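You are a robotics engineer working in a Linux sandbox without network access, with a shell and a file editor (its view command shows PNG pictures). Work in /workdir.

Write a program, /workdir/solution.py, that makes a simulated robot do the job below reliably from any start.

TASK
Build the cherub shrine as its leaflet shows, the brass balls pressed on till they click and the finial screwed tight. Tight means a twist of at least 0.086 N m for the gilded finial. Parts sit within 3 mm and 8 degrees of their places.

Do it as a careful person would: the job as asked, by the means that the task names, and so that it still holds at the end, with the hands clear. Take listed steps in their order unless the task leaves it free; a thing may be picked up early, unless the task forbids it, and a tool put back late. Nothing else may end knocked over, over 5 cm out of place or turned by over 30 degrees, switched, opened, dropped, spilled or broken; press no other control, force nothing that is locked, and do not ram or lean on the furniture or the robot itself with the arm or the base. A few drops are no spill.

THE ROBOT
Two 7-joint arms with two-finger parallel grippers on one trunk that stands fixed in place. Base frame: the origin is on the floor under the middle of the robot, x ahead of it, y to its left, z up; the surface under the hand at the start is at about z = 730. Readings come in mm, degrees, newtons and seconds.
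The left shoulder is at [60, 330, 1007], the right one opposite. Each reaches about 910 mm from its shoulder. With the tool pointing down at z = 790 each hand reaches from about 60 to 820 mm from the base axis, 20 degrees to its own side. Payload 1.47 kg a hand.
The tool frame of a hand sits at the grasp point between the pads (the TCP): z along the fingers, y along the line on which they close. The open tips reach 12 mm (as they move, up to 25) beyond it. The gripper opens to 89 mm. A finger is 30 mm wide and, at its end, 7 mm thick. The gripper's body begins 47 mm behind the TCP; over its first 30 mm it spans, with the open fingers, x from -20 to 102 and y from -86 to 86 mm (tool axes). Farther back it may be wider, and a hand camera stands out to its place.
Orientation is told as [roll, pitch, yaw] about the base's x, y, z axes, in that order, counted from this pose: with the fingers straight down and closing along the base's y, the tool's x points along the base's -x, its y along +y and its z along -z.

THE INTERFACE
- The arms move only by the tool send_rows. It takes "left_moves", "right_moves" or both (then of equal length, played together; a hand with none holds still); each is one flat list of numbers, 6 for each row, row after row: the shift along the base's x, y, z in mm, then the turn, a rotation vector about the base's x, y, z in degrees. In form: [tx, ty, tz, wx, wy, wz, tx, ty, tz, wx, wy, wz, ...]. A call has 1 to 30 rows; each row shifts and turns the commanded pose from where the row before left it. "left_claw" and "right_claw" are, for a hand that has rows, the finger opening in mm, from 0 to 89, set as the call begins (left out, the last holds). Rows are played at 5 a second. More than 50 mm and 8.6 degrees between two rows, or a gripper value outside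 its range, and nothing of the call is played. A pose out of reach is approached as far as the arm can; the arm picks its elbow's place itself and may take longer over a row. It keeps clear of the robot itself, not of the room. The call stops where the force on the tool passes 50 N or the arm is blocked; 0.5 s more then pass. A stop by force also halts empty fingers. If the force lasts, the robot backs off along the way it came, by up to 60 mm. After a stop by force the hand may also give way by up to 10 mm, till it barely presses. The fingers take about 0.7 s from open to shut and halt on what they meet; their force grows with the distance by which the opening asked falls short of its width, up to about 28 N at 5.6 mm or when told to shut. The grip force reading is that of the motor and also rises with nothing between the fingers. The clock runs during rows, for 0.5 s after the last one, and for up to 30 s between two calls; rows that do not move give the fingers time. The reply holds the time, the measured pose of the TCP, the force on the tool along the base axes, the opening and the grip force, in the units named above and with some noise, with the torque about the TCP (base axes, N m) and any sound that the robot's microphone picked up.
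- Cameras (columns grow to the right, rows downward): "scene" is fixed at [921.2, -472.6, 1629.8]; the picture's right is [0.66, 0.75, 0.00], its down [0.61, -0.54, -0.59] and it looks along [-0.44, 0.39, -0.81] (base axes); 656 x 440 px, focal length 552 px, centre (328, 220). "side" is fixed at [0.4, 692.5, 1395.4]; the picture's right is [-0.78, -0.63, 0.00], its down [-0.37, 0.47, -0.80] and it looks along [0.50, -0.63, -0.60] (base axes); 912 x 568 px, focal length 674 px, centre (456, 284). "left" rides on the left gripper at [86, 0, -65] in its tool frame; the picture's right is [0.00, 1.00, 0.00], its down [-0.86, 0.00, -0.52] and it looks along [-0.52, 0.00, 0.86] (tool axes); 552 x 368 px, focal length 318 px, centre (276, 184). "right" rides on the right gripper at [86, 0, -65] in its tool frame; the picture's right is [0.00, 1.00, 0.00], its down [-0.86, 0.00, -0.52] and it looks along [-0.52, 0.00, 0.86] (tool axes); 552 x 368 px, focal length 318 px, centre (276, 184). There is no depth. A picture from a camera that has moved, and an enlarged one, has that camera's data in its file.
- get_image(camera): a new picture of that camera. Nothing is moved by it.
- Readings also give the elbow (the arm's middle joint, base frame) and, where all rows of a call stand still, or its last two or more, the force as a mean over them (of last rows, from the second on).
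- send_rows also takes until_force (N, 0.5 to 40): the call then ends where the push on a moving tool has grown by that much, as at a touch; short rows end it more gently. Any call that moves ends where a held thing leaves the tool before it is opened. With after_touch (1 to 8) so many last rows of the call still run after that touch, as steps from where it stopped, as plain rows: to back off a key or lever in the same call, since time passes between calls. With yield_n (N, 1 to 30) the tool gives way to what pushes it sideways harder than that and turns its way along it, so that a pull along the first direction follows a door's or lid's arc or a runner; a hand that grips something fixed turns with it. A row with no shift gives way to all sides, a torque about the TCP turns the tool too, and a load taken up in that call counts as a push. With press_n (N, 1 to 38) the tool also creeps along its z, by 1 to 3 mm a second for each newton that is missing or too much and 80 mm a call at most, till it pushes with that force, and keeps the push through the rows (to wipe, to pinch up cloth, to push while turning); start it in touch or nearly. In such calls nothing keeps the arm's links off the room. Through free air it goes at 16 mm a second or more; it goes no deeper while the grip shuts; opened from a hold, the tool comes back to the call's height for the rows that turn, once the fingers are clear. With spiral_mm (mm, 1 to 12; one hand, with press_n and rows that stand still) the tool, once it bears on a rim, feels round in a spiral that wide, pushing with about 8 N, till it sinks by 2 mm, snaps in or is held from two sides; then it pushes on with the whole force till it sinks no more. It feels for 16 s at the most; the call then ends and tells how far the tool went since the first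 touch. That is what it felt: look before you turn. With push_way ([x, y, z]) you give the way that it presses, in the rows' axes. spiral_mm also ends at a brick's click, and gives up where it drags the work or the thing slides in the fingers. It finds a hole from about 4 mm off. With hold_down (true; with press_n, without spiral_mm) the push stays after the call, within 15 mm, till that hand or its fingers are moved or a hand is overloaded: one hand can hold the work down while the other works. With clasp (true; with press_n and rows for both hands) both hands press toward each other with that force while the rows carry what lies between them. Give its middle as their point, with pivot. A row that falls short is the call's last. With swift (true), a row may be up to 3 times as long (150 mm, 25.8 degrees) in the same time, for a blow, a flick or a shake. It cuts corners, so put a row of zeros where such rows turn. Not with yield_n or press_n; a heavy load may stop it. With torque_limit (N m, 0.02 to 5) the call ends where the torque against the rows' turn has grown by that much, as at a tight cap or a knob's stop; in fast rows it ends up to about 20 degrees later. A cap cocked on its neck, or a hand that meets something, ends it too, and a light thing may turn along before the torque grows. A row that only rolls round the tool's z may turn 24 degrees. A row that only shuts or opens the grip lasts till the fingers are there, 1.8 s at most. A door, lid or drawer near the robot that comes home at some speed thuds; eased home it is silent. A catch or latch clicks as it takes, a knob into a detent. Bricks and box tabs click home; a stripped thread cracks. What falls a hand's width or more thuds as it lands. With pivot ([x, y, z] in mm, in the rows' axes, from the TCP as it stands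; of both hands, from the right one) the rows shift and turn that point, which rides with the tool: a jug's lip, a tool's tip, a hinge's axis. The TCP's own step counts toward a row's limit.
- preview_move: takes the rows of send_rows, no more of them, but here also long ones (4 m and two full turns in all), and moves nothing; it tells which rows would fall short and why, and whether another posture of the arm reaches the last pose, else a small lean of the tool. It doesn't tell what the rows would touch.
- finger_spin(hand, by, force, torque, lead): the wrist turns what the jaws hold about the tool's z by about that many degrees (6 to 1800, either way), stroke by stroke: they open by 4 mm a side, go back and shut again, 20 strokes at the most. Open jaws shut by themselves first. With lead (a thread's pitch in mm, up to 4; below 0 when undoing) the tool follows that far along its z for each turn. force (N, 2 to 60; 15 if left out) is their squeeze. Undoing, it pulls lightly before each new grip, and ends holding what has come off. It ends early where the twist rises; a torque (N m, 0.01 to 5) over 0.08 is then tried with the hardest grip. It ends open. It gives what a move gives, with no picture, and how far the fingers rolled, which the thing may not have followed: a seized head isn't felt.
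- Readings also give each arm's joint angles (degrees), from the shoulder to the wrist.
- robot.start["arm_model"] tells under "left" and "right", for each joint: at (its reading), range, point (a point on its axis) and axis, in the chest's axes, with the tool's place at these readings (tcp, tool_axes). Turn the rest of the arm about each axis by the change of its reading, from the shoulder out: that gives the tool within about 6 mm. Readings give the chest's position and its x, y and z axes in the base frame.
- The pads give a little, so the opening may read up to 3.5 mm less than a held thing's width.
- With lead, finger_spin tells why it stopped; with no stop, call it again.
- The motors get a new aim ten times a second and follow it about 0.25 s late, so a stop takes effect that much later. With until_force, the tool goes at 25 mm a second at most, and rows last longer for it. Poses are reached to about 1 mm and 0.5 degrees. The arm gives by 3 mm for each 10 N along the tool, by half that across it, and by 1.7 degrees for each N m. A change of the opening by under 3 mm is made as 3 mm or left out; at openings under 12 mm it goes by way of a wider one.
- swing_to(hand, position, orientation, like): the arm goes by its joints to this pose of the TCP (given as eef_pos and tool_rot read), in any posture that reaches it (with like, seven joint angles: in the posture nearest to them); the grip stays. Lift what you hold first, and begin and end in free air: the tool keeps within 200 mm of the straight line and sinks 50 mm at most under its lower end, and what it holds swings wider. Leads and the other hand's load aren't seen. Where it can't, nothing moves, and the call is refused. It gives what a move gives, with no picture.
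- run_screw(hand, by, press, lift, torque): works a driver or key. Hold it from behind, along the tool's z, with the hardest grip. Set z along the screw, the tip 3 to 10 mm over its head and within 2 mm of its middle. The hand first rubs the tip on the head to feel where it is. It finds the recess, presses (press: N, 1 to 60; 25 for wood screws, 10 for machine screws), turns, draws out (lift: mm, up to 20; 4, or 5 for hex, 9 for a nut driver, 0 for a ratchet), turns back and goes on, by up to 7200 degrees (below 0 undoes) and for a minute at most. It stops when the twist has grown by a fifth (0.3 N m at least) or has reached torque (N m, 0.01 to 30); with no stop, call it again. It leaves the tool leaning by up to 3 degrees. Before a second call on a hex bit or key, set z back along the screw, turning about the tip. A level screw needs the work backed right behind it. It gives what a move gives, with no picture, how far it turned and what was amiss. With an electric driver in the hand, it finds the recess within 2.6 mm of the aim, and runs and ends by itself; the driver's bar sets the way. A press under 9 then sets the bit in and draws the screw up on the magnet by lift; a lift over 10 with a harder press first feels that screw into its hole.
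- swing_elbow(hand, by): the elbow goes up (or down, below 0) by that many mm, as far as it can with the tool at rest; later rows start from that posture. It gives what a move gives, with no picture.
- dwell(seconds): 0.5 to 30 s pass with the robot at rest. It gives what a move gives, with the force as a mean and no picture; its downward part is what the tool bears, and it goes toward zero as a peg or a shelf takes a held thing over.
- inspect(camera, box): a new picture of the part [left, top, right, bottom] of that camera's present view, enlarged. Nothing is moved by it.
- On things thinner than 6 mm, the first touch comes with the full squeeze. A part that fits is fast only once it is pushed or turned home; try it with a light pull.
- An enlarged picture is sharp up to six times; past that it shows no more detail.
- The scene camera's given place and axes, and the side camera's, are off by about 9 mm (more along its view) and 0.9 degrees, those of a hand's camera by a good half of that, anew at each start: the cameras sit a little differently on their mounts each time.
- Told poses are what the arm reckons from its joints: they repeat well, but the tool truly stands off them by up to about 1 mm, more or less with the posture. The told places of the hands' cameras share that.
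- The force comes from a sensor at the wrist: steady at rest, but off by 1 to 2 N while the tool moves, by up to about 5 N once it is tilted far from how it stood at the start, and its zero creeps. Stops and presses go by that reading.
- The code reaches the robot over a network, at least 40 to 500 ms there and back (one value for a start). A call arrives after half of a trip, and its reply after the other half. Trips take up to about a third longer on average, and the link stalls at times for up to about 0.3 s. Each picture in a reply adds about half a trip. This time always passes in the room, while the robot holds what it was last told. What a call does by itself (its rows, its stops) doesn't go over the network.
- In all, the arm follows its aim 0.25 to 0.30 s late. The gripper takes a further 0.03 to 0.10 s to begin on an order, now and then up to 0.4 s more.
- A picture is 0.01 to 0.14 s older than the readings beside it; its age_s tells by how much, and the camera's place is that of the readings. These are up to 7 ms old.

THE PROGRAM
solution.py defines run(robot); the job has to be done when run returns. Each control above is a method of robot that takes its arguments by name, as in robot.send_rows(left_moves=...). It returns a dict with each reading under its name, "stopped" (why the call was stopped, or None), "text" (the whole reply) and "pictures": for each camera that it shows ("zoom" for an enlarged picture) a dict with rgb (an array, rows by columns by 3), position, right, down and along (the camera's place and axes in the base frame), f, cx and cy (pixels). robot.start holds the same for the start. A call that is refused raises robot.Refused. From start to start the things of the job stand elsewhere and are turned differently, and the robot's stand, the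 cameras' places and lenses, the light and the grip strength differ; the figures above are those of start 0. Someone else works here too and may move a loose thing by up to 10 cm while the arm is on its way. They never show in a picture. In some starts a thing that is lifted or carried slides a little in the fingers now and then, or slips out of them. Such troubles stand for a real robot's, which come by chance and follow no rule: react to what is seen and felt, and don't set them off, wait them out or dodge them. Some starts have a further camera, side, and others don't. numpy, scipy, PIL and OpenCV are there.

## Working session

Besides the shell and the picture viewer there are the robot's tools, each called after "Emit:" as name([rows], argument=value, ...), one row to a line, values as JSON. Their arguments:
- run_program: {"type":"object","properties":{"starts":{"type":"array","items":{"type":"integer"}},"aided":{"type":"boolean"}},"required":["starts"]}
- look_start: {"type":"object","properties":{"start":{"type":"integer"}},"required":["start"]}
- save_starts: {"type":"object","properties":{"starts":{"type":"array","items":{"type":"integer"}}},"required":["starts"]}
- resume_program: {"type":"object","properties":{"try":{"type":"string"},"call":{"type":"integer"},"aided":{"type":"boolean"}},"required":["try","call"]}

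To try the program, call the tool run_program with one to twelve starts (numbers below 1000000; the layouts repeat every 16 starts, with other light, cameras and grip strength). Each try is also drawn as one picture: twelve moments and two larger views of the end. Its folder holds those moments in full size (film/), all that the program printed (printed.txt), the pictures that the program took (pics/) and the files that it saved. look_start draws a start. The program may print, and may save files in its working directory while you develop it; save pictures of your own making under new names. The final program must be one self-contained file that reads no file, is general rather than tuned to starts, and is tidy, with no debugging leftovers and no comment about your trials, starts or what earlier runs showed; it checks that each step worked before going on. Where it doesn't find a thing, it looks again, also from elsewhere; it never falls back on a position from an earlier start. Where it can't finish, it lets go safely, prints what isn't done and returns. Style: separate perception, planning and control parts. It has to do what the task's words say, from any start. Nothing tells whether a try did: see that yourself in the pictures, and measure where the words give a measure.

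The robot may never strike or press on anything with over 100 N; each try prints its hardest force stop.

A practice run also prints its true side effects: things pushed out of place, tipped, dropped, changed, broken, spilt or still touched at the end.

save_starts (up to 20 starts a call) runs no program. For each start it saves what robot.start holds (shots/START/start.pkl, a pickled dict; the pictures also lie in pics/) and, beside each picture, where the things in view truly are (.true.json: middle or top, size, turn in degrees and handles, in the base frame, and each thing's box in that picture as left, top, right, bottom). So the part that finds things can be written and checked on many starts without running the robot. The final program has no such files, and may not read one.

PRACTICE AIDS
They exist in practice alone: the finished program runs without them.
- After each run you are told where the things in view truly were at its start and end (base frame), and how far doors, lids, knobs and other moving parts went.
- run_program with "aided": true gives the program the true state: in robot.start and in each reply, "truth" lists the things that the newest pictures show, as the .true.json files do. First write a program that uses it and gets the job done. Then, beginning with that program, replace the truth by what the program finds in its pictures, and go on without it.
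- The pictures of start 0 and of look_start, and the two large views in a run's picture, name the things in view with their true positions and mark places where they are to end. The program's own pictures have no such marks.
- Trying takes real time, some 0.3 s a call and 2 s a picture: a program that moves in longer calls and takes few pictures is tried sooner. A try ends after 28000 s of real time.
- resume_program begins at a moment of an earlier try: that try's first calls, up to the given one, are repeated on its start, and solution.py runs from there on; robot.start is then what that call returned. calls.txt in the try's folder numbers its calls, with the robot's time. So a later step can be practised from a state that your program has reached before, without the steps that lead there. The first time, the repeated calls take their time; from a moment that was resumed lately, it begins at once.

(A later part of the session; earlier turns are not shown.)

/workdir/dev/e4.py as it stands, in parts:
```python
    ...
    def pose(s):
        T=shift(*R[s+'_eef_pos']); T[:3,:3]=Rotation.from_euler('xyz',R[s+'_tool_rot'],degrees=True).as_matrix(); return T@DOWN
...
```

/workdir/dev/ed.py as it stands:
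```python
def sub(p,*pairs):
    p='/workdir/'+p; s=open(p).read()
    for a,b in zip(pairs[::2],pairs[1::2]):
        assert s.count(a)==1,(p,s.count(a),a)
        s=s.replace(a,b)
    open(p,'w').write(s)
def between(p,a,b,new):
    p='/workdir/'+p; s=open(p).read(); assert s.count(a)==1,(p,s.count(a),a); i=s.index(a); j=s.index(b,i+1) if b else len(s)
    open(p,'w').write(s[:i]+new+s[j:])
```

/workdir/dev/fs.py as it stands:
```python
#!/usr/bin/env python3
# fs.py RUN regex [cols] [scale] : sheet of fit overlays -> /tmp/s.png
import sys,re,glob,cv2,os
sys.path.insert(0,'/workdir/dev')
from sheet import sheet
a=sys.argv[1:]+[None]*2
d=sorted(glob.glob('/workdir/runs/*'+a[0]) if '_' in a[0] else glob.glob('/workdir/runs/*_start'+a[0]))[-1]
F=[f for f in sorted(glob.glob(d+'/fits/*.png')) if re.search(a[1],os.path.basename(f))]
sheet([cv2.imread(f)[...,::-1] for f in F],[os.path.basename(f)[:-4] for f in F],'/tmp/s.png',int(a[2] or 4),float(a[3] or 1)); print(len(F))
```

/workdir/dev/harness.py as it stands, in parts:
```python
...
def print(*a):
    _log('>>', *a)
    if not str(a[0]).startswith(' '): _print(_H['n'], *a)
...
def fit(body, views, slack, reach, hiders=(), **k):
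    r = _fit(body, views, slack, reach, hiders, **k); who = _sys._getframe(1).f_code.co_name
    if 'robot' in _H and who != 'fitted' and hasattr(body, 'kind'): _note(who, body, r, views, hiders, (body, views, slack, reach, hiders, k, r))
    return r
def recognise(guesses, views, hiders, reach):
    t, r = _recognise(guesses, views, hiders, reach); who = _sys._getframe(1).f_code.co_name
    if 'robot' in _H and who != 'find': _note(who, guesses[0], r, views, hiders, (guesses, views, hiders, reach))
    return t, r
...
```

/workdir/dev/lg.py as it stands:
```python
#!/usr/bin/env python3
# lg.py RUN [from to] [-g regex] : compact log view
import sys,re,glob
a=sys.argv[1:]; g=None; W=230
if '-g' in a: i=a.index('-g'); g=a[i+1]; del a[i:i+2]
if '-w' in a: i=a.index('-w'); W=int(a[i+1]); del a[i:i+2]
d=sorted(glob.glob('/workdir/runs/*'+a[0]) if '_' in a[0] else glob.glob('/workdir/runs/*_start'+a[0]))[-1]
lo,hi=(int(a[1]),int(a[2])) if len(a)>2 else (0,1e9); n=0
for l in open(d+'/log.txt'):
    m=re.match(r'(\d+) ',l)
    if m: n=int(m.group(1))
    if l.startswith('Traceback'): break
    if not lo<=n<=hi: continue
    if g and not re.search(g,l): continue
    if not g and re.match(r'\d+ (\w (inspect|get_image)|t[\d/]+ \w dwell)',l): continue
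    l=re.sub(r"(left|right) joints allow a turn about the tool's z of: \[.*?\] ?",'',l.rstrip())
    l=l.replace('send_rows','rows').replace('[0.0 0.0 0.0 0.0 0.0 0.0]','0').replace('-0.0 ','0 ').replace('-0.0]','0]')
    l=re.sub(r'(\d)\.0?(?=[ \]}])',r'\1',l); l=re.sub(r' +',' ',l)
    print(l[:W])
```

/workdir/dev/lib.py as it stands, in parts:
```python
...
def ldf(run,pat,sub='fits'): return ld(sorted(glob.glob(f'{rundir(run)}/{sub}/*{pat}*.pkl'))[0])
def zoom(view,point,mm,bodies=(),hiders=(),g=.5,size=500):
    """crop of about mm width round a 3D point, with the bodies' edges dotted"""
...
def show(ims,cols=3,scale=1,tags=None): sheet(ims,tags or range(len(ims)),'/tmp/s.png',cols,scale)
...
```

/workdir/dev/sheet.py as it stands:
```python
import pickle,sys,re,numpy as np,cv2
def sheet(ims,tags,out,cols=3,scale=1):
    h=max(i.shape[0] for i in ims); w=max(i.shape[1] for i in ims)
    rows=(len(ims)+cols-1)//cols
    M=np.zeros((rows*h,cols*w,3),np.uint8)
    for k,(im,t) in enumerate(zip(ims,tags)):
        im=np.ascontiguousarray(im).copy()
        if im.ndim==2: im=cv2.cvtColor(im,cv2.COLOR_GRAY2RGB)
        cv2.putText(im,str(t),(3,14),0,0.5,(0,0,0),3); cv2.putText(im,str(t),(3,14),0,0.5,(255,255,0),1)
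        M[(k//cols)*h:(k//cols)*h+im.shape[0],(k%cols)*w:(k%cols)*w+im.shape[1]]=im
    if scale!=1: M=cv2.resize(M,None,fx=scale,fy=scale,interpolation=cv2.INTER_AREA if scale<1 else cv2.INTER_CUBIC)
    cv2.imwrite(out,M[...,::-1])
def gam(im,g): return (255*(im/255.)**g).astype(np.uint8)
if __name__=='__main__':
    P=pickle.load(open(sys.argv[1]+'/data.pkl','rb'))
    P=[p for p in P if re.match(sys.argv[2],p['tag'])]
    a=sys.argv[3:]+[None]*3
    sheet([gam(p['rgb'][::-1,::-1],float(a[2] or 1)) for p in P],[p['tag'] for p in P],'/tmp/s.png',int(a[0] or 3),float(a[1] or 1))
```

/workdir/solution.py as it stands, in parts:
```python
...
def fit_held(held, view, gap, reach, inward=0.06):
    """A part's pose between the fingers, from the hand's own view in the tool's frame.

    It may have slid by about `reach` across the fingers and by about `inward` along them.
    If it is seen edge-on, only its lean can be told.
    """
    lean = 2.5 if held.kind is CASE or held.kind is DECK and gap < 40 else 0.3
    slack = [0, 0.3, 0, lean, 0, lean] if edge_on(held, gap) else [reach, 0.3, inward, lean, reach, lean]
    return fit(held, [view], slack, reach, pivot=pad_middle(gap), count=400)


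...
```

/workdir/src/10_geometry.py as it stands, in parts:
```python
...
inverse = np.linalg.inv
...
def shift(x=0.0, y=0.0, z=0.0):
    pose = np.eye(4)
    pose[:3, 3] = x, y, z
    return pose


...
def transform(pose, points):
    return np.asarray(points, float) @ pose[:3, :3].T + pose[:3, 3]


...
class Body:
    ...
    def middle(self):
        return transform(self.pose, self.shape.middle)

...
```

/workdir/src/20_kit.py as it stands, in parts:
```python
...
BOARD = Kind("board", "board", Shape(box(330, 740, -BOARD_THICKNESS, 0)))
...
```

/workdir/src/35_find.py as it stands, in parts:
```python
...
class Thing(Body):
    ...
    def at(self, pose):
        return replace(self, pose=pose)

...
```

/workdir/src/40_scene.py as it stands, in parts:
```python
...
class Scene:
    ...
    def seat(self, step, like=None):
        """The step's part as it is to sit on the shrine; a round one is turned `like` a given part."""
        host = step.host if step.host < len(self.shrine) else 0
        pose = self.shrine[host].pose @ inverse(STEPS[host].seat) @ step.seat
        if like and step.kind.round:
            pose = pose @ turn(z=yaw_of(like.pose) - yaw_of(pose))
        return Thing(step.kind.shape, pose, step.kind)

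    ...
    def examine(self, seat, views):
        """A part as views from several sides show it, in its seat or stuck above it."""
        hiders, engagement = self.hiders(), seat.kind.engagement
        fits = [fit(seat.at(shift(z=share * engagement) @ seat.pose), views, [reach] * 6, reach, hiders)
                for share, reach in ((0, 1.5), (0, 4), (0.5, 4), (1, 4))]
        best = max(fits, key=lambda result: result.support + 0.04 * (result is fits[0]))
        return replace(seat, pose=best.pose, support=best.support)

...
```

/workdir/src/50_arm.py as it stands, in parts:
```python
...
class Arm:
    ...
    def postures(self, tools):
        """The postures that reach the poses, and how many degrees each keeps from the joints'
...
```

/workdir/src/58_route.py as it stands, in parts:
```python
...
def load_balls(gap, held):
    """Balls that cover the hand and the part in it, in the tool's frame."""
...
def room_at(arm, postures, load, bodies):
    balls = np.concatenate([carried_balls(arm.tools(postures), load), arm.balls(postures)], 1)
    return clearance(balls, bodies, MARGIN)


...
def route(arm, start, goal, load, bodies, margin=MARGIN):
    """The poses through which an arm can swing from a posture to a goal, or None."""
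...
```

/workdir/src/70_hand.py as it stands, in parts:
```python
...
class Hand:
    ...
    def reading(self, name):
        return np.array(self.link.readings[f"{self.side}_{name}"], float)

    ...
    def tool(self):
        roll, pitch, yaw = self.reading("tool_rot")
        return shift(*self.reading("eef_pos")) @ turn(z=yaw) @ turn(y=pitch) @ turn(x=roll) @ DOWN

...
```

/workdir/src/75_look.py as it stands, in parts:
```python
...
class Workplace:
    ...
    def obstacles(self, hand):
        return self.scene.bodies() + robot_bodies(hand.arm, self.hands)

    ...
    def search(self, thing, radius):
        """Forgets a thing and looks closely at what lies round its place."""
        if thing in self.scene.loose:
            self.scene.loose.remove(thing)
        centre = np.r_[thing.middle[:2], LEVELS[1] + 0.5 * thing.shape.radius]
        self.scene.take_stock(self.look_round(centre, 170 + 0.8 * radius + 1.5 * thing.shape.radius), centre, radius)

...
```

View /tmp/s.png

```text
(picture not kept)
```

```bash
cd /workdir; sed -i 's/slack = \[0, 0.3, 0, lean, 0, lean\] if edge_on/slack = [0, 0.3, 0, lean, 0, 0] if edge_on/' src/40_scene.py; python3 dev/lg.py 037_start57 340 358 -w 190 | grep -E "FIT|MOVE|until|>>" | cut -c1-150;  python3 dev/fs.py 037_start57 '^03(47|56)|/03(47|56)' 3
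```

```text
 FIT 0342_124_fit_held_panel sup 0.45 ext 244 moved [ 0.01 0.08 0.02 -0.25 0 0.11]
 FIT 0342_125_follow_host_deck sup 0.63 ext 2039 moved [-0.18 -0.25 0 -0 0 -0.02]
344 t508/711 r rows {until_force: 3 moves: 13x[0 0 -12.4 0 0 0]} -> [470.3 100.2 944.5] [0.3 0 -89.8] F[0.2 0 -0.8] g2.4
>> peck cherub panel IN [-0.11 0.48 2.02 -0.01 -0 0.19]
 FIT 0347_126_glance_at_panel sup 0.43 ext 297 moved [ 0.14 0.76 0 0 0 -0.57]
 FIT 0356_127_follow_host_plinth sup 0.70 ext 4187 moved [ 1.04 -0.75 -0 -0 -0 0.25]
 FIT 0356_128_follow_host_plinth sup 0.70 ext 4187 moved [ 1.09 -0.79 -0 -0 -0 0.26]
 FIT 0356_129_follow_host_deck sup 0.45 ext 2146 moved [-1.18 0.71 0 -0 -0 -0.24]
 FIT 0356_130_follow_host_deck sup 0.45 ext 2143 moved [-1.23 0.75 0 -0 -0 -0.26]
 FIT 0356_131_examine_panel sup 0.48 ext 756 moved [ 0.25 -0.45 -1.18 0.33 0.77 -0.2 ]
 FIT 0356_132_examine_panel sup 0.53 ext 716 moved [ 2.48 -0.88 -5.45 -0.32 2.02 1.17]
 FIT 0356_133_examine_panel sup 0.53 ext 716 moved [ 2.45 -0.91 -9.23 -0.29 2.03 1.16]
 FIT 0356_134_examine_panel sup 0.49 ext 740 moved [ 2.89 -0.94 -11.74 -0.73 1.45 1.36]
>> Step 11: the cherub panel hasn't gone home.
>> Step 11: there is no way to bring the cherub panel to its seat.
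9
```

View /tmp/s.png

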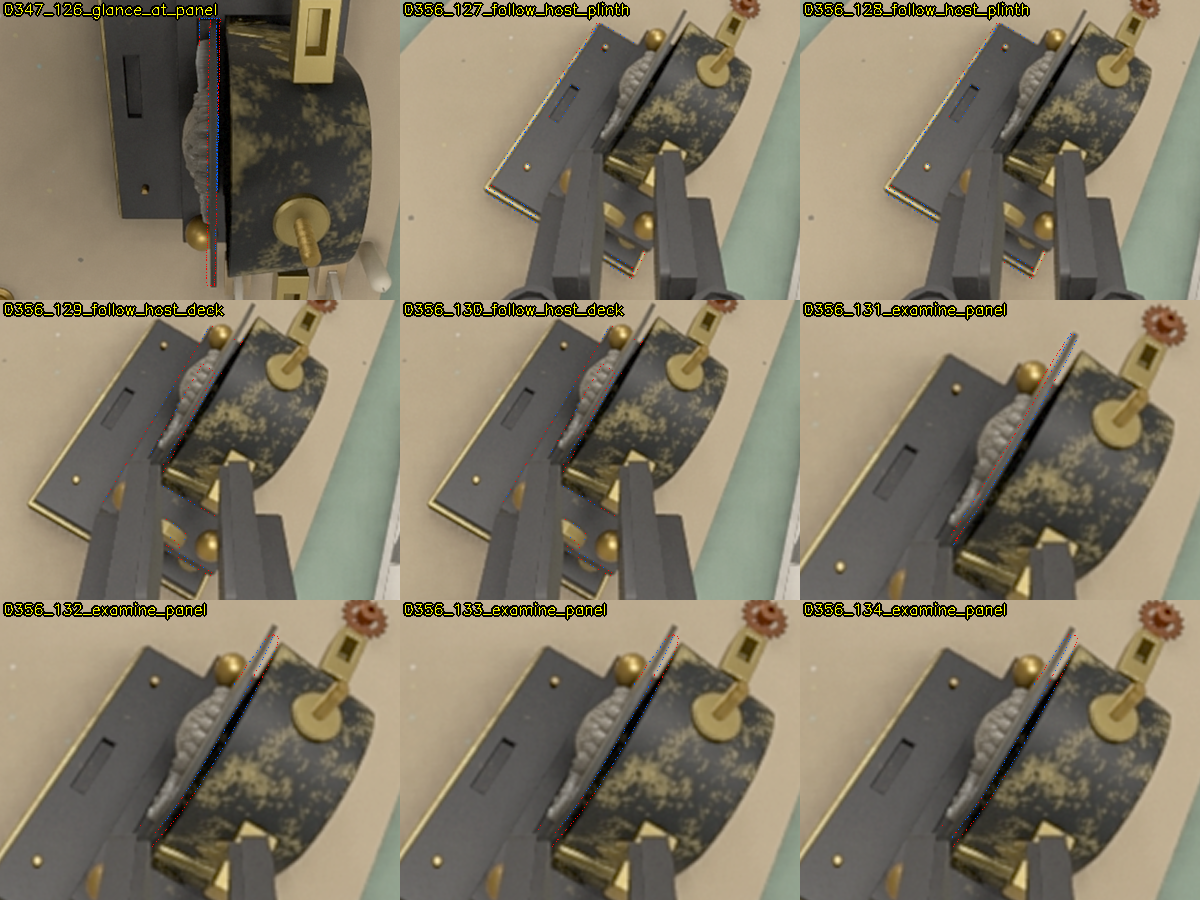

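```bash
cd /workdir/dev; cat > /tmp/x.py <<'P'
from ed import *
sub('src/40_scene.py','''        fits = [fit(seat.at(shift(z=share * engagement) @ seat.pose), views, [reach] * 6, reach, hiders)
                for share, reach in ((0, 1.5), (0, 4), (0.5, 4), (1, 4))]
        best = max(fits, key=lambda result: result.support + 0.04 * (result is fits[0]))
''','''        home, *stuck = (fit(seat.at(shift(z=share * engagement) @ seat.pose), views, [reach] * 6, reach, hiders)
                        for share, reach in ((0, 1.5), (0, 4), (0.5, 4), (1, 4)))
        stuck = [result for result in stuck if seat.at(result.pose).middle[2] > seat.middle[2] - 1]
        best = max([home, *stuck], key=lambda result: result.support + 0.08 * (result is home))
''')
P
python3 - < /tmp/x.py; cd ..; python3 dev/lg.py 037_start50 272 336 -w 200 | grep -vE "follow_host|fit_held|examine" | cut -c1-260
```

```text
272 t426/618 r rows {until_force: 2.5 moves: 10x[0 0 -9 0 0 0]} -> [316.6 115.4 774.4] [0.2 -43.7 15.1] F[-0.7 0.3 0] g18.7 T[-0.04 -0.06 -0.05] stopped in row 10 (right hand): TOUCH
273 t427/623 r rows {moves: 2x0 claw: 30} -> [316.6 115.4 774.4] [0.3 -43.7 15.1] F[-0.6 0.2 0] g30.1
274 t429/626 r rows {moves: 6x[-46.6 -13 50.6 0 0 0]} -> [269.3 102.1 824.8] [0.2 -43.7 15.2] F[-0.9 0.3 -0.4] g30.1
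CK 274 do ball
MOVE right ball [320, 116, 751] up1 s0.65 -> [ 464 -168 813] cost 0 w 19 lean 0 0.0
275 t434/630 r swing_to -> [320.3 116 838.2] [-0.1 0.1 104.7] F[-0.5 -0.1 -0.6] g30.1
 FIT 0277_092_pick_ball sup 0.09 ext 56 moved [-2.84 -4.35 -0.05 -0 0 1.13]
>> Step 9: the ball isn't where it was.
CK 277 recover
278 t438/632 r swing_to -> [285 95.9 972.9] [0.1 31.2 -149.5] F[-0.6 0.2 0] g30.1
281 t442/635 r swing_to -> [397.7 116.1 962.9] [0.1 1.1 -179.8] F[-0.2 -0.2 -0.3] g30.1
284 t445/637 r swing_to -> [300.1 198.5 960.3] [14.4 4.3 -115.3] F[-0.5 0.1 -0.2] g30.1
CK 286 stock
 FIT 0286_093_is_gone_cog sup 0.31 ext 1291 moved [ 0.34 1.03 -0.11 -0 -0 0.19]
STOCK 0.6s {} cog [353, 244, 748] up1 s0.32; ball [298, 105, 752] up1 s0.68
CK 286 do ball
MOVE right ball [298, 105, 752] up1 s0.68 -> [ 464 -168 813] cost 0 w 19 lean 0 0.0
287 t450/642 r swing_to -> [298.1 104.9 839] [-0.2 -0.2 135.1] F[-0.2 0.1 -0.2] g30.1
 FIT 0289_094_pick_ball sup 0.35 ext 74 moved [-0.63 -0.68 0.06 0 -0 0.5 ]
 FIT 0289_095_pick_ball sup 0.17 ext 130 moved [ 2.41 0.15 -0.11 0 0 0.1 ]
290 t453/644 r rows {moves: 2x[-1 -0.5 -19.7 -0.3 0 -0.2]} -> [296.4 105 820.1] [0.3 -0.1 134.7] F[-0.2 -0.1 -0.1] g30.1
291 t456/646 r rows {until_force: 6 moves: 15x[0.6 -0.2 -50.6 0.1 -0.3 0.3]} -> [297.8 104.7 770.1] [-0.1 0.4 135] F[-0.4 -0.1 -0.4] g30.1
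292 t458/650 r rows {moves: 2x0 claw: 0} -> [297.7 104.6 770] [-0.1 0.4 135] F[-0.3 -0.1 -0.5] g20.9
293 t460/653 r rows {moves: 7x[0 0 44 0 0 0]} -> [297.3 104.9 814.6] [-0.1 0.4 135] F[-0.5 0 -0.8] g20.9
CK 293 seat ball
294 t463/656 r swing_to -> [355.8 -65.3 843.7] [0.2 0.1 142.5] F[-0.2 0.5 -1.1] g20.9
295 t464/657 r swing_to -> [464.5 -167.2 868.6] [0.1 0.1 149.8] F[-0.4 -0.1 -0.4] g20.9
299 t468/661 r rows {moves: 3x[0.2 -0.5 -18.7 -6 -9 0.3]} -> [464.7 -168.1 849.5] [0.8 10.8 150.5] F[-0.4 -0.1 -0.6] g20.9
CK 301 insert ball
302 t471/664 r rows {moves: 1x[-0.9 1.2 -5.3 -0.2 -0.1 -0.4]} -> [463.6 -168 844.1] [1 11.1 150] F[-0.3 -0.5 -0.5] g20.9
303 t472/665 r rows {moves: 1x[0.1 0.7 0 0.1 0 0.1]} -> [463.8 -167.4 844.7] [0.9 11.3 150] F[-0.5 0.2 -0.5] g20.9
304 t476/674 r rows {until_force: 7 moves: 13x[0 0 -13.1 0 0 0]} -> [464.4 -165.8 836.2] [0.6 11.4 150] F[0.1 0.9 0.8] g18.7 T[0 -0.06 0] stopped in row 13 (right hand): TOUCH
>> peck ball IN [-0.71 -1.1 -3.15 -0.09 0.47 0.03]
305 t477/679 r rows {moves: 2x0 claw: 30} -> [463.3 -166.7 835.8] [0.6 11.4 150] F[-0.3 0.2 -0.3] g29.5
306 t478/682 r rows {moves: 4x[-4.3 3.4 17.3 0 0 0]} -> [459.2 -163.3 853.8] [0.8 11.1 150.1] F[-0.4 -0.1 -0.3] g29.5
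307 t480/682 r rows {moves: 2x0 claw: 0} -> [459.2 -163.4 853.7] [0.9 11.1 150.1] F[-0.5 -0.1 -0.3] g0.0
308 t482/688 r rows {press_n: 27 push_way: [0 0 -1] yield_n: 1.5 moves: 8x0} -> [465 -149.7 846] [-0.9 13.3 150] F[3.9 4.4 23.1] g0 T[-0.15 -0.5 0.07]
309 t485/695 r rows {press_n: 1 push_way: [0 0 -1] yield_n: 1.5 moves: 8x0} -> [460.3 -152.8 847] [0.3 12.8 150.5] F[0.8 1.6 2.2] g0 T[-0.01 -0.11 0.03]
310 t487/702 r rows {press_n: 38 push_way: [0 0 -1] yield_n: 1.5 moves: 8x0} -> [468.2 -134.7 839.2] [-1.3 16.4 151.2] F[1.4 10.9 32.5] g0 T[-0.24 -0.54 0.16]
311 t488/706 r rows {press_n: 1 push_way: [0 0 -1] yield_n: 1.5 moves: 8x0} -> [461.8 -140.4 831.5] [-0.2 15.6 151.2] F[-1.9 -1.2 4.8] g0 T[0.03 0.01 0.04] stops so far: 1, the hardest at 70 N stopped
312 t490/716 r rows {press_n: 38 push_way: [0 0 -1] yield_n: 1.5 moves: 8x0} -> [462.6 -140.5 830.9] [-0.3 14.3 151.2] F[-1.8 -3 38.3] g0 T[0.04 0.28 0.05] stops so far: 1, the hardest at 70 N
313 t493/728 r rows {press_n: 1 push_way: [0 0 -1] yield_n: 1.5 moves: 8x0} -> [458.3 -143.7 831.2] [1.2 13.6 151.6] F[-0.9 2 0.2] g0 T[0.02 0.01 0.02] stops so far: 1, the hardest at 70 N
314 t495/739 r rows {press_n: 38 push_way: [0 0 -1] yield_n: 1.5 moves: 8x0} -> [459.1 -143.7 830.4] [0.3 12.4 151.7] F[-1.6 -2.2 37.9] g0 T[0.08 0.24 0.07] stops so far: 1, the hardest at 70 N
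315 t497/751 r rows {press_n: 1 push_way: [0 0 -1] yield_n: 1.5 moves: 8x0} -> [454.2 -146.9 831] [1.4 11.5 152.2] F[0.6 2.3 1.7] g0 T[0.06 -0.08 0.02] stops so far: 1, the hardest at 70 N
316 t499/755 r rows {moves: 6x[-11.5 8 68.6 0 0 0]} -> [441.9 -139.2 900.1] [1.5 11.5 152.3] F[-0.4 0 -0.1] g0 stops so far: 1, the hardest at 70 N
CK 316 do ball
CK 316 check_seat ball
317 t501/756 r swing_to -> [429.2 -149.2 922.5] [-0.1 31 149.8] F[-0.6 -0.5 0] g0 stops so far: 1, the hardest at 70 N
320 t504/758 r swing_to -> [424.5 -113.9 907.5] [34.2 26.6 -162.9] F[-0.6 0.1 -0.4] g0 stops so far: 1, the hardest at 70 N
323 t507/760 r swing_to -> [488.3 -148.5 924.5] [14.7 4.4 154.6] F[-0.2 -0.3 -0.2] g0 stops so far: 1, the hardest at 70 N
>> Step 9: the ball isn't in its seat.
CK 325 recover
326 t510/763 r swing_to -> [454.3 -306.2 935.5] [0.3 -13.9 89.9] F[-0.3 0 -0.5] g0 stops so far: 1, the hardest at 70 N
329 t514/765 r swing_to -> [555.2 -260.5 934] [10.9 -12.7 121.9] F[-0.1 0.1 -0.2] g0 stops so far: 1, the hardest at 70 N
332 t518/767 r swing_to -> [376.1 -294 926.8] [30.1 -3.7 7.5] F[0 0 -0.5] g0 stops so far: 1, the hardest at 70 N
CK 334 stock
 FIT 0334_110_is_gone_wing sup 0.58 ext 634 moved [ 0.95 -0.38 -0.15 0 0 -0.3 ]
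 FIT 0334_111_is_gone_wing sup 0.53 ext 595 moved [ 1 -0.28 -0.12 0 0 -0.04]
 FIT 0334_112_is_gone_candle sup 0.63 ext 355 moved [ 2.12 1.27 0.11 0 0 -2.79]
STOCK 3.0s {} plinth [467, -106, 777] up1 s0.67; wing [490, -271, 774] up1 s0.66; wing [560, -271, 774] up1 s0.69; candle [340, -101, 769] up1 s0.41; ball [469, -171, 814] up0.3 s0.58
CK 334 do ball
>> Step 9: there is no way to bring the ball to its seat.
CK 334 recover
335 t530/783 r swing_to -> [489.2 -304.8 931] [21.2 -9.1 64.3] F[-0.3 -0.2 -0.5] g0 stops so far: 1, the hardest at 70 N
```

```bash
cd /workdir/dev; cat > /tmp/x.py <<'P'
from lib import *
ims=[]
sc,views,c,rad=ldf('037_start50','0286_stock','ck')
g,v,h,r=ldf('037_start50','0277_092'); ims.append(zoom(v[0],g[0].middle,70,[],size=300))
g,v,h,r=ldf('037_start50','0289_094')
for w in views+v: ims.append(zoom(w,g[0].middle,36,[g[0]],size=300))
for run,pat in (('037_start63','0305_*pick'),('037_start63','0308_*pick'),('037_start48','0292_*pick'),('037_start48','019*pick'),('037_start50','020*pick_ball')):
    try: g,v,h,r=ldf(run,pat)
    except IndexError: print('no',pat); continue
    t,_=recognise(g,v,h,r); ims.append(zoom(v[0],t.middle,36,[t],size=300)); print(desc(t))
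show(ims,5)
P
python3 - < /tmp/x.py
```

```text
ball [403, -431, 740] up0.4 s0.40
ball [402, -431, 740] up0.5 s0.66
ball [434, -436, 740] up0.1 s0.33
ball [339, -278, 751] up1.0 s0.75
ball [336, -164, 751] up1.0 s0.74
```

View /tmp/s.png

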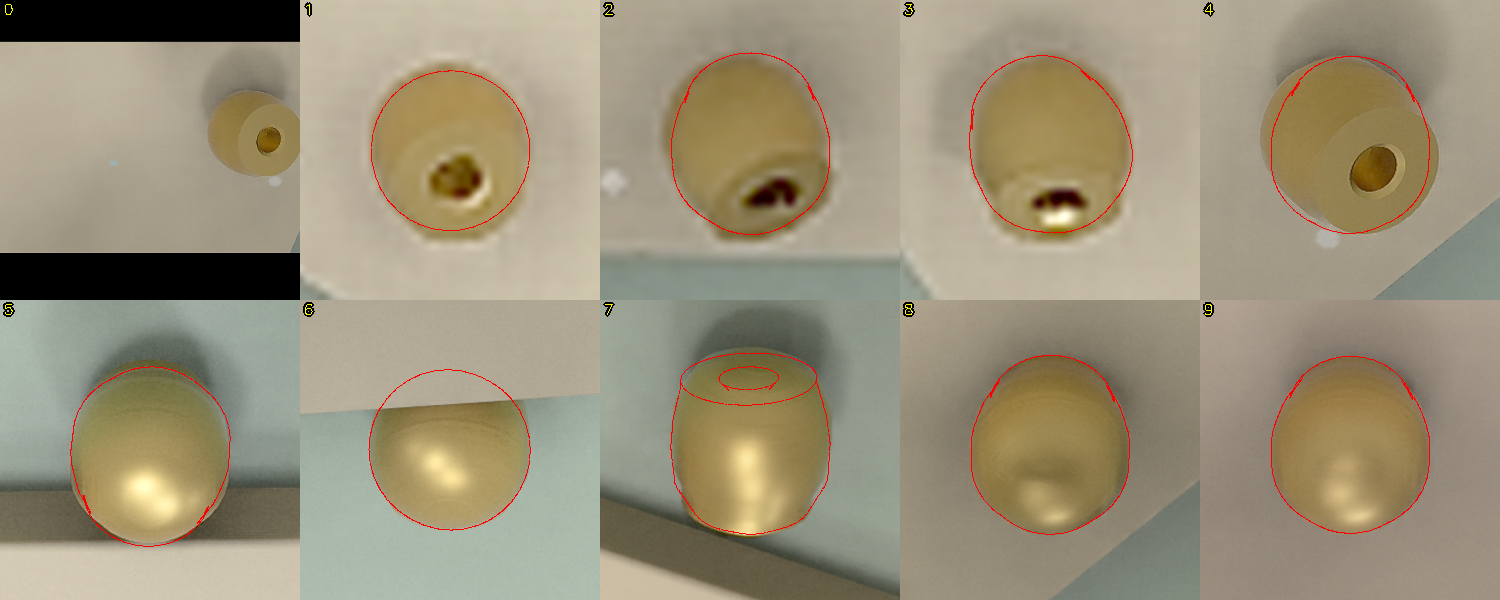

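```bash
cd /workdir/dev; cat > pickstat.py <<'P'
import re,glob,sys,collections
D=collections.defaultdict(list)
for f in sorted(sum((glob.glob(f'/workdir/runs/{r}_start*/log.txt') for r in sys.argv[1:]),[])):
    L=open(f).read().split('\n'); s=f.split('start')[1].split('/')[0]
    for i,l in enumerate(L):
        m=re.match(r'MOVE \w+ (.*?) \[.*?up(\S+) .* w (\S+)',l)
        if not m: continue
        sup=[];gap=None;msg=''
        for k in L[i+1:i+30]:
            if k.startswith('CK'): break
            if '_pick_' in k: sup.append(float(k.split()[3]))
            if 'claw: 0.0' in k and gap is None: gap=float(re.search(r' g(\S+)',k).group(1))-float(m.group(3))
            if k.startswith('>> Step'): msg='!'+s
        if sup: D[m.group(1),'up' if float(m.group(2))>.95 else 'lying'].append((sup[0],sup[-1],gap,msg))
for k,v in sorted(D.items()):
    v.sort(key=lambda x:x[0]); g=sorted(x[2] for x in v if x[2] is not None)
    print(k,len(v),'median',v[len(v)//2][0],'low:',' '.join(f'{a:.2f}/{b:.2f}{m}' for a,b,_,m in v[:7]),'| gaps',[round(x,1) for x in g[:2]+g[-2:]])
P
python3 pickstat.py 027 037; cd ..; python3 dev/lg.py 037_start48 198 203 -w 160; python3 dev/lg.py 037_start53 549 556 -w 160;  python3 dev/lg.py 037_start59 198 205 -w 160
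```

```text
('ball', 'lying') 14 median 0.66 low: 0.27/0.27!50 0.33/0.81!48 0.40/0.52!63 0.41/0.32!58 0.52/0.56 0.54/0.28!42 0.60/0.48!63 | gaps [-0.3, -0.3, -0.1, 0.1]
('ball', 'up') 86 median 0.75 low: 0.00/0.00!41 0.07/0.07!42 0.09/0.09!50 0.26/0.26!42 0.35/0.17 0.42/0.21 0.56/0.29 | gaps [-19.0, -19.0, -0.1, 1.9]
('candle', 'lying') 2 median 0.79 low: 0.76/0.60 0.79/0.62 | gaps [-0.4, -0.3, -0.4, -0.3]
('candle', 'up') 24 median 0.66 low: 0.46/0.30 0.53/0.29 0.57/0.34 0.58/0.31 0.59/0.42 0.59/0.28 0.60/0.29 | gaps [-0.4, -0.4, 0.0, 0.0]
('cherub panel', 'up') 16 median 0.63 low: 0.49/0.16 0.50/0.24 0.53/0.22 0.54/0.17 0.58/0.25 0.59/0.23 0.61/0.20 | gaps [-0.7, -0.7, -0.5, -0.5]
('cog', 'up') 12 median 0.66 low: 0.62/0.24 0.62/0.20 0.63/0.20 0.63/0.23 0.64/0.21 0.65/0.27 0.66/0.24 | gaps [-0.5, -0.4, 0.1, 0.1]
('cup', 'lying') 3 median 0.69 low: 0.67/0.42 0.69/0.79!46 0.79/0.44!40 | gaps [-0.9, -0.4, -0.9, -0.4]
('cup', 'up') 25 median 0.76 low: 0.67/0.39 0.74/0.48 0.74/0.34 0.74/0.46 0.74/0.51 0.74/0.45!53 0.74/0.47 | gaps [-22.0, -0.6, 0.0, 0.1]
('deck', 'up') 22 median 0.78 low: 0.69/0.46 0.73/0.54 0.73/0.53 0.74/0.54 0.75/0.54 0.75/0.54 0.76/0.57 | gaps [-59.6, -0.1, 0.2, 0.2]
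('finial', 'lying') 14 median 0.47 low: 0.37/0.05 0.39/0.13 0.41/0.09 0.44/0.06 0.44/0.04 0.46/0.15 0.46/0.11 | gaps [-0.4, -0.4, 0.1, 0.4]
('finial', 'up') 12 median 0.54 low: 0.47/0.14 0.49/0.15 0.52/0.17 0.52/0.14 0.53/0.15 0.53/0.16 0.54/0.12 | gaps [-0.1, 0.0, 0.4, 0.4]
('leg', 'lying') 24 median 0.69 low: 0.62/0.67!41 0.62/0.60 0.63/0.67 0.64/0.65 0.65/0.68 0.65/0.65 0.65/0.69 | gaps [-0.7, -0.7, -0.1, -0.1]
('leg', 'up') 77 median 0.71 low: 0.02/0.02!63 0.58/0.64 0.60/0.56 0.60/0.58 0.62/0.62 0.63/0.68 0.63/0.70 | gaps [-21.0, -21.0, -0.1, -0.1]
('medallion', 'up') 12 median 0.67 low: 0.59/0.63 0.64/0.61 0.64/0.64 0.64/0.63 0.65/0.66 0.65/0.63 0.67/0.65 | gaps [-0.6, -0.5, -0.1, 0.2]
('timer case', 'lying') 12 median 0.54 low: 0.07/0.07!42 0.08/0.08!42 0.11/0.11!42 0.17/0.17!42 0.24/0.24!42 0.26/0.26!42 0.54/0.09 | gaps [-0.5, -0.5, -0.4, -0.4]
('timer case', 'up') 18 median 0.66 low: 0.58/0.24 0.59/0.24 0.61/0.26 0.63/0.28!42 0.63/0.26 0.63/0.25 0.65/0.27 | gaps [-0.5, -0.5, -0.1, 0.0]
('wing', 'up') 26 median 0.65 low: 0.44/0.30 0.45/0.30 0.49/0.39 0.49/0.33 0.53/0.26 0.55/0.38 0.56/0.34 | gaps [0.3, 0.3, 0.5, 0.5]
 FIT 0199_062_pick_ball sup 0.75 ext 53 moved [ 0.12 0.55 0.02 -0 0 -2.34]
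 FIT 0199_063_pick_ball sup 0.33 ext 130 moved [ 1.25 -0.91 -0.46 0 0 1.7 ]
200 t277/374 l rows {moves: 2x[0.1 0.7 -20.3 0.1 -0.2 0]} -> [338.6 -278.4 818.1] [-0.3 0.1 135] F[0 -0.3 0.2] g31.5
201 t280/377 l rows {until_force: 6 moves: 14x[0 0.5 -49.7 -0.1 0.3 0]} -> [339.1 -278 768.9] [0.2 0 135] F[0.1 -0.3 0] g31.5
202 t282/378 l rows {moves: 2x0 claw: 0} -> [339 -277.9 768.8] [0.2 0 135] F[0.1 -0.3 0] g0.0
>> Step 6: the fingers missed the ball.
CK 202 recover
203 t283/379 l rows {moves: 2x0 claw: 8} -> [339 -278 768.8] [0.2 0 135] F[0.2 -0.3 -0.1] g8.1
549 t995/1399 l swing_to -> [412.9 -26.7 844] [-0.1 -7.5 -74.9] F[0.4 0.4 -0.9] g38.6
551 t998/1400 l rows {moves: 2x0 claw: 33} -> [413 -26.7 844.4] [-0.1 -7.6 -74.9] F[0 0.6 -0.6] g32.8
 FIT 0552_206_pick_cup sup 0.74 ext 201 moved [ 1.09 1.91 -0.03 0 0 0.95]
 FIT 0552_207_pick_cup sup 0.45 ext 148 moved [-0.02 0.07 0.06 0 0 -1.69]
553 t999/1402 l rows {moves: 2x[1.6 -0.9 -20.1 0.1 -0.1 -0.1]} -> [414.3 -27.6 824.4] [-0.1 -7.5 -74.9] F[-0.1 0.5 -0.4] g32.8
554 t1002/1405 l rows {until_force: 6 moves: 14x[2 -6.3 -49.7 0 -0.1 -0.1]} -> [416.5 -34.4 774.2] [0.3 -7.4 -75.4] F[0 1 -0.8] g32.8
555 t1004/1406 l rows {moves: 2x0 claw: 0} -> [416.2 -34 774.2] [0.3 -7.4 -75.4] F[0.1 0.8 -0.7] g0.0
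>> Step 16: the fingers missed the cup.
CK 555 recover
556 t1005/1407 l rows {moves: 2x0 claw: 8} -> [416.2 -34 774.2] [0.3 -7.4 -75.4] F[0 0.8 -0.7] g8.2
198 t351/461 l swing_to -> [427.9 315.4 829.5] [0.1 -7.5 -89.7] F[0.5 0.1 -0.2] g31.6
200 t353/462 l rows {moves: 2x0 claw: 89} -> [428.1 315.2 829.7] [0.2 -7.5 -89.8] F[0.4 0.2 -0.3] g88.8
 FIT 0201_063_pick_deck sup 0.78 ext 908 moved [ 0.17 0.42 0.09 -0 0 0.1 ]
 FIT 0201_064_pick_deck sup 0.54 ext 882 moved [-0.01 -0.1 -0.07 0 -0 -0.05]
202 t356/466 l rows {moves: 2x[0.9 -1.8 -19.5 0 0.2 -0.1]} -> [429.8 313.7 811.1] [0 -7.5 -89.9] F[0.5 0.3 -0.2] g88.8
203 t360/468 l rows {until_force: 6 moves: 15x[-0.8 -6.9 -50.5 0 0 0]} -> [429.1 306.8 760.2] [0 -7.5 -89.9] F[0.6 0.4 -0.3] g88.8
204 t362/473 l rows {moves: 2x0 claw: 0} -> [434.1 307.3 771.9] [1 -7.3 -89.9] F[-5.2 0.7 24] g24.4
>> Step 5: the fingers missed the deck.
CK 204 recover
205 t364/477 l rows {moves: 2x0 claw: 32.4} -> [434.3 307.2 772.1] [1.1 -7.2 -89.9] F[0.2 0.2 -0.3] g32.8
```

```bash
cd /workdir; grep -n "thud" runs/037_start63/log.txt | cut -c1-220; python3 dev/lg.py 037_start63 67 92 -w 150 | grep -vE "FIT" | cut -c1-200 | head -30; grep -o "finial \[[^;]*" runs/037_start63/log.txt; python3 dev/lg.py 037_start63 300 322 -w 210 | cut -c1-230 | head -40
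```

```text
74:69 t79/170 l dwell  -> [435.8 236.3 841.8] [0.0 0.0 120.0] F[-0.1 -0.1 -0.1] g14.9  heard: thud
75:70 t80/171 l send_rows {moves: 2x[0.0 0.0 0.0 0.0 0.0 0.0] claw: 32.0} -> [435.8 236.3 841.9] [0.0 0.0 120.0] F[-0.1 0.0 -0.1] g32.0  heard: thud
CK 67 stock
STOCK 23.9s {} plinth [488, -61, 777] up1 s0.80; cherub panel [669, -349, 808] up1 s0.66; medallion [591, -340, 764] up1 s0.62; wing [591, -220, 775] 
CK 67 do leg
MOVE left leg [435, 236, 757] up1 s0.58 -> [ 558 -111 777] cost 0 w 21 lean 0 0.0
68 t78/168 l swing_to -> [434.8 238.2 841.6] [0.1 0.3 120.1] F[0.1 0.6 -0.1] g14.9
70 t80/171 l rows {moves: 2x0 claw: 32} -> [435.8 236.3 841.9] [0 0 120] F[-0.1 0 -0.1] g32 heard: thud
>> Step 1: the leg isn't where it was.
CK 71 recover
72 t82/172 l swing_to -> [415.3 270.6 984.2] [-0.1 31 119.8] F[0.4 0.2 0.5] g32.0
75 t84/175 l swing_to -> [484.6 340.2 957.6] [31 19.8 163.6] F[0.1 -0.2 0.1] g32.0
78 t87/177 l swing_to -> [501.6 184 971.9] [7.6 2 122.1] F[0 0.1 -0.2] g32.0
CK 80 stock
STOCK 1.8s {'finial': -1} deck [531, 176, 757] up1 s0.65; leg [335, 126, 740] up0 s0.43; leg [421, 171, 757] up1 s0.58
81 t92/183 l swing_to -> [621.1 145.3 891.3] [0 31.1 120] F[0.1 -0.3 0.2] g32.0
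84 t95/185 l swing_to -> [601.4 180.7 873] [33.9 26.4 -163] F[0.3 0.2 0.5] g32.0
87 t99/188 l swing_to -> [558.1 83.3 867.3] [-35.5 34 130.6] F[-0.1 0.4 -0.2] g32.0
CK 89 stock
STOCK 0.2s {'finial': -1} cog [640, 111, 748] up1 s0.30
90 t103/190 l swing_to -> [407.9 -374.1 893.4] [-0.1 31 89.8] F[0.1 0 0.3] g32.0
finial [382, 295, 755] up0.0 s0.43
300 t409/574 r rows {press_n: 1 push_way: [0 0 -1] yield_n: 1.5 moves: 8x0} -> [553.3 -56.3 849] [0.7 -5.2 105.1] F[0.5 -0.6 1.2] g0 T[0.09 0.07 0.01]
301 t411/576 r rows {moves: 6x[2.5 -5.9 69.7 0 0 0]} -> [556.2 -62.1 919.2] [0.6 -5.2 105.1] F[0.5 -0.4 0.4] g0.0
CK 301 do ball
MOVE right ball [403, -431, 740] up0.4 s0.69 -> [470 154 752] cost 38.1 w 19 lean 2 44.0
302 t416/585 r swing_to -> [402.6 -444.5 828.5] [-0.1 -2 89.3] F[0.7 -0.6 0.3] g0.0
304 t419/587 r rows {moves: 2x0 claw: 30} -> [403 -444 828.5] [-0.1 -2 88.8] F[0.5 -0.3 0.2] g30.0
 FIT 0305_092_pick_ball sup 0.40 ext 76 moved [-0.49 -0.54 -0.02 -3.51 -0.79 -3.45]
 FIT 0305_093_pick_ball sup 0.52 ext 75 moved [0.08 0.81 0.21 7.87 2.55 0.02]
>> Step 9: the ball lies the other way round.
CK 305 recover
CK 305 do ball
MOVE right ball [403, -430, 740] up0.5 s0.52 -> [470 154 752] cost 48.7 w 19 lean 28 6.0
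306 t425/594 r swing_to -> [406.9 -397.8 823.1] [0.1 -28.6 -96.5] F[0.5 0.2 -0.2] g30.0
 FIT 0308_094_pick_ball sup 0.66 ext 43 moved [-0.37 -0.96 0.22 -1.1 0.61 6.44]
 FIT 0308_095_pick_ball sup 0.84 ext 45 moved [ 0.11 1.1 0 -1.72 -3.08 -4.71]
>> Step 9: the ball lies the other way round.
CK 308 recover
CK 308 do ball
MOVE right ball [402, -430, 740] up0.5 s0.84 -> [470 154 752] cost 37.1 w 19 lean 6 53.0
309 t433/602 r swing_to -> [400.3 -448.7 827.9] [-0.1 -5.8 82.9] F[0.3 -0.5 0.2] g30.0
 FIT 0311_096_pick_ball sup 0.60 ext 69 moved [ 0.41 -0.78 0.38 1 -3.56 -0.22]
 FIT 0311_097_pick_ball sup 0.48 ext 76 moved [-0.02 -0.12 0.12 5.55 -0.39 -2.37]
312 t435/604 r rows {moves: 2x[-0.2 -0.2 -20.1 1.3 -0.3 -2.3]} -> [399.9 -449.3 808.1] [0 -7 80.6] F[0.4 -0.7 0.3] g30.0
313 t439/606 r rows {until_force: 6 moves: 14x[0.9 5.9 -49.9 0 0 0]} -> [401.4 -443.1 757.7] [-0.1 -6.9 80.6] F[0.3 -0.8 0.4] g30.0
314 t440/607 r rows {moves: 2x0 claw: 0} -> [401.2 -443.1 757.5] [0 -6.9 80.6] F[0.2 -0.7 0.1] g19.1
315 t442/610 r rows {moves: 7x[0 0 44 0 0 0]} -> [401.3 -443 802.3] [-0.1 -6.9 80.5] F[0.2 -0.6 -0.1] g19.1
316 t444/612 r swing_to -> [458.6 -215.2 958.3] [12.2 16.8 122.8] F[0.6 -0.3 -0.7] g19.1
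317 t446/615 r swing_to -> [462.3 158.8 815] [0.4 52.6 150.4] F[-0.6 -0.1 -0.7] g18.8
 FIT 0319_098_fit_held_ball sup 0.32 ext 43 moved [-0.25 -0.23 -0.34 -0.04 -1.82 0.01]
 FIT 0319_099_fit_held_ball sup 0.34 ext 57 moved [ 6.84 -0.13 -3.97 -0.03 -24.33 -0.07]
 FIT 0319_100_fit_held_ball sup 0.56 ext 42 moved [ 13.77 0.46 -10.56 0.1 -5.75 0.03]
 FIT 0319_101_fit_held_ball sup 0.54 ext 45 moved [-0.14 0.22 0.18 0.03 0.15 -0 ]
320 t449/619 r rows {moves: 5x[-4.1 2.3 -51.6 -11.8 -21.1 0.1]} -> [460 164 773.5] [-2.3 74.5 148.4] F[-2.4 -3.7 14.7] g18.8
>> Step 9: the right hand was held up.
CK 320 recover
321 t450/624 r rows {moves: 5x[0 0 30 0 0 0]} -> [458 161.5 794.2] [-0.8 76.7 149.4] F[-0.9 0 -1.4] g18.8
>> Step 9: the right arm has no clear way.
CK 321 recover
322 t456/633 r rows {moves: 5x[0 0 30 0 0 0]} -> [458.1 160.9 824.6] [-0.8 76.7 149.4] F[-1 0 -1.2] g19.1
CK 322 do ball
```

```bash
cd /workdir/dev; cat > /tmp/x.py <<'P'
from lib import *
for f in sorted(glob.glob('/workdir/runs/0[23]7_start*')):
    c=sorted(glob.glob(f+'/ck/*_do.pkl'))
    if len(c)<2: continue
    sc=ld(c[1])[0].scene
    for t in sc.loose:
        p=transform(inverse(sc.board.pose),t.middle); e=min(165-abs(p[0]),370-abs(p[1]))
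        if t.kind.round and abs(t.pose[2,2])<.95 and e<25 and p[2]>4: print(f[-2:],desc(t),p.round(),'edge %.0f'%e,'axis',(sc.board.pose[:3,:3].T@t.pose[:3,2]))
b=ldf('037_start63','0322_do','ck')[0]; h=[h for h in b.hands.values() if h.held][0]
q=h.reading('joint angles'); print(q,h.arm.postures(h.tool[None]),room_at(h.arm,q[None],load_balls(h.gap,h.held),b.obstacles(h)))
for o in b.obstacles(h):
    r=room_at(h.arm,q[None],load_balls(h.gap,h.held),[o])
    if r<20: print(r,o.middle,getattr(o,'kind',BOARD).name)
print(route(h.arm,q,h.arm.rest,load_balls(h.gap,h.held),b.obstacles(h)) is None, h.arm.limits)
ims=[]
for pat in ('0319_098','0319_101'):
    body,views,slack,reach,hiders,k,r=ldf('037_start63',pat); ims.append(zoom(views[0],body.middle,50,[body.at(r.pose)],size=350))
show(ims,2)
P
python3 - < /tmp/x.py
```

```text
32 finial [336, 58, 755] up-0.0 s0.42 [-152.  102.   13.] edge 13 axis [ 0.55  0.84 -0.04]
40 finial [279, 236, 755] up-0.0 s0.52 [-156.  140.   14.] edge 9 axis [-1.   -0.08 -0.01]
43 finial [283, 125, 755] up-0.0 s0.46 [-157.   24.   13.] edge 8 axis [-0.33  0.94 -0.01]
44 ball [661, -263, 751] up0.1 s0.43 [ 170. -361.   10.] edge -5 axis [-0.97 -0.19  0.13]
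45 finial [349, 134, 755] up0.0 s0.46 [-143.   84.   13.] edge 22 axis [0.99 0.11 0.02]
46 finial [326, -160, 755] up-0.0 s0.41 [-164. -211.   13.] edge 1 axis [-0.99 -0.1  -0.02]
47 finial [382, 296, 755] up0.0 s0.47 [-160.  345.   12.] edge 5 axis [0.92 0.38 0.04]
48 finial [336, 57, 755] up-0.0 s0.44 [-152.  104.   13.] edge 13 axis [ 0.54  0.84 -0.03]
59 finial [282, 126, 755] up-0.0 s0.45 [-158.   25.   13.] edge 7 axis [-0.33  0.95 -0.02]
61 finial [348, 134, 755] up0.0 s0.45 [-142.   84.   13.] edge 23 axis [0.99 0.11 0.02]
63 finial [382, 295, 755] up0.0 s0.43 [-159.  345.   12.] edge 6 axis [0.92 0.38 0.04]
[ 78.4  60.1  -9.1  73.4 -65.2  85.6 133.1] (array([[ 72.72,  59.71,   0.  ,  73.21, -71.83,  89.86, 134.59]]), array([40.41])) [-15.27]
[-15.27] [  10.    0. 1100.] board
True [[-175. -116. -175.   -3. -175.  -95. -175.]
 [ 175.  118.  175.  181.  175.  178.  175.]]
```

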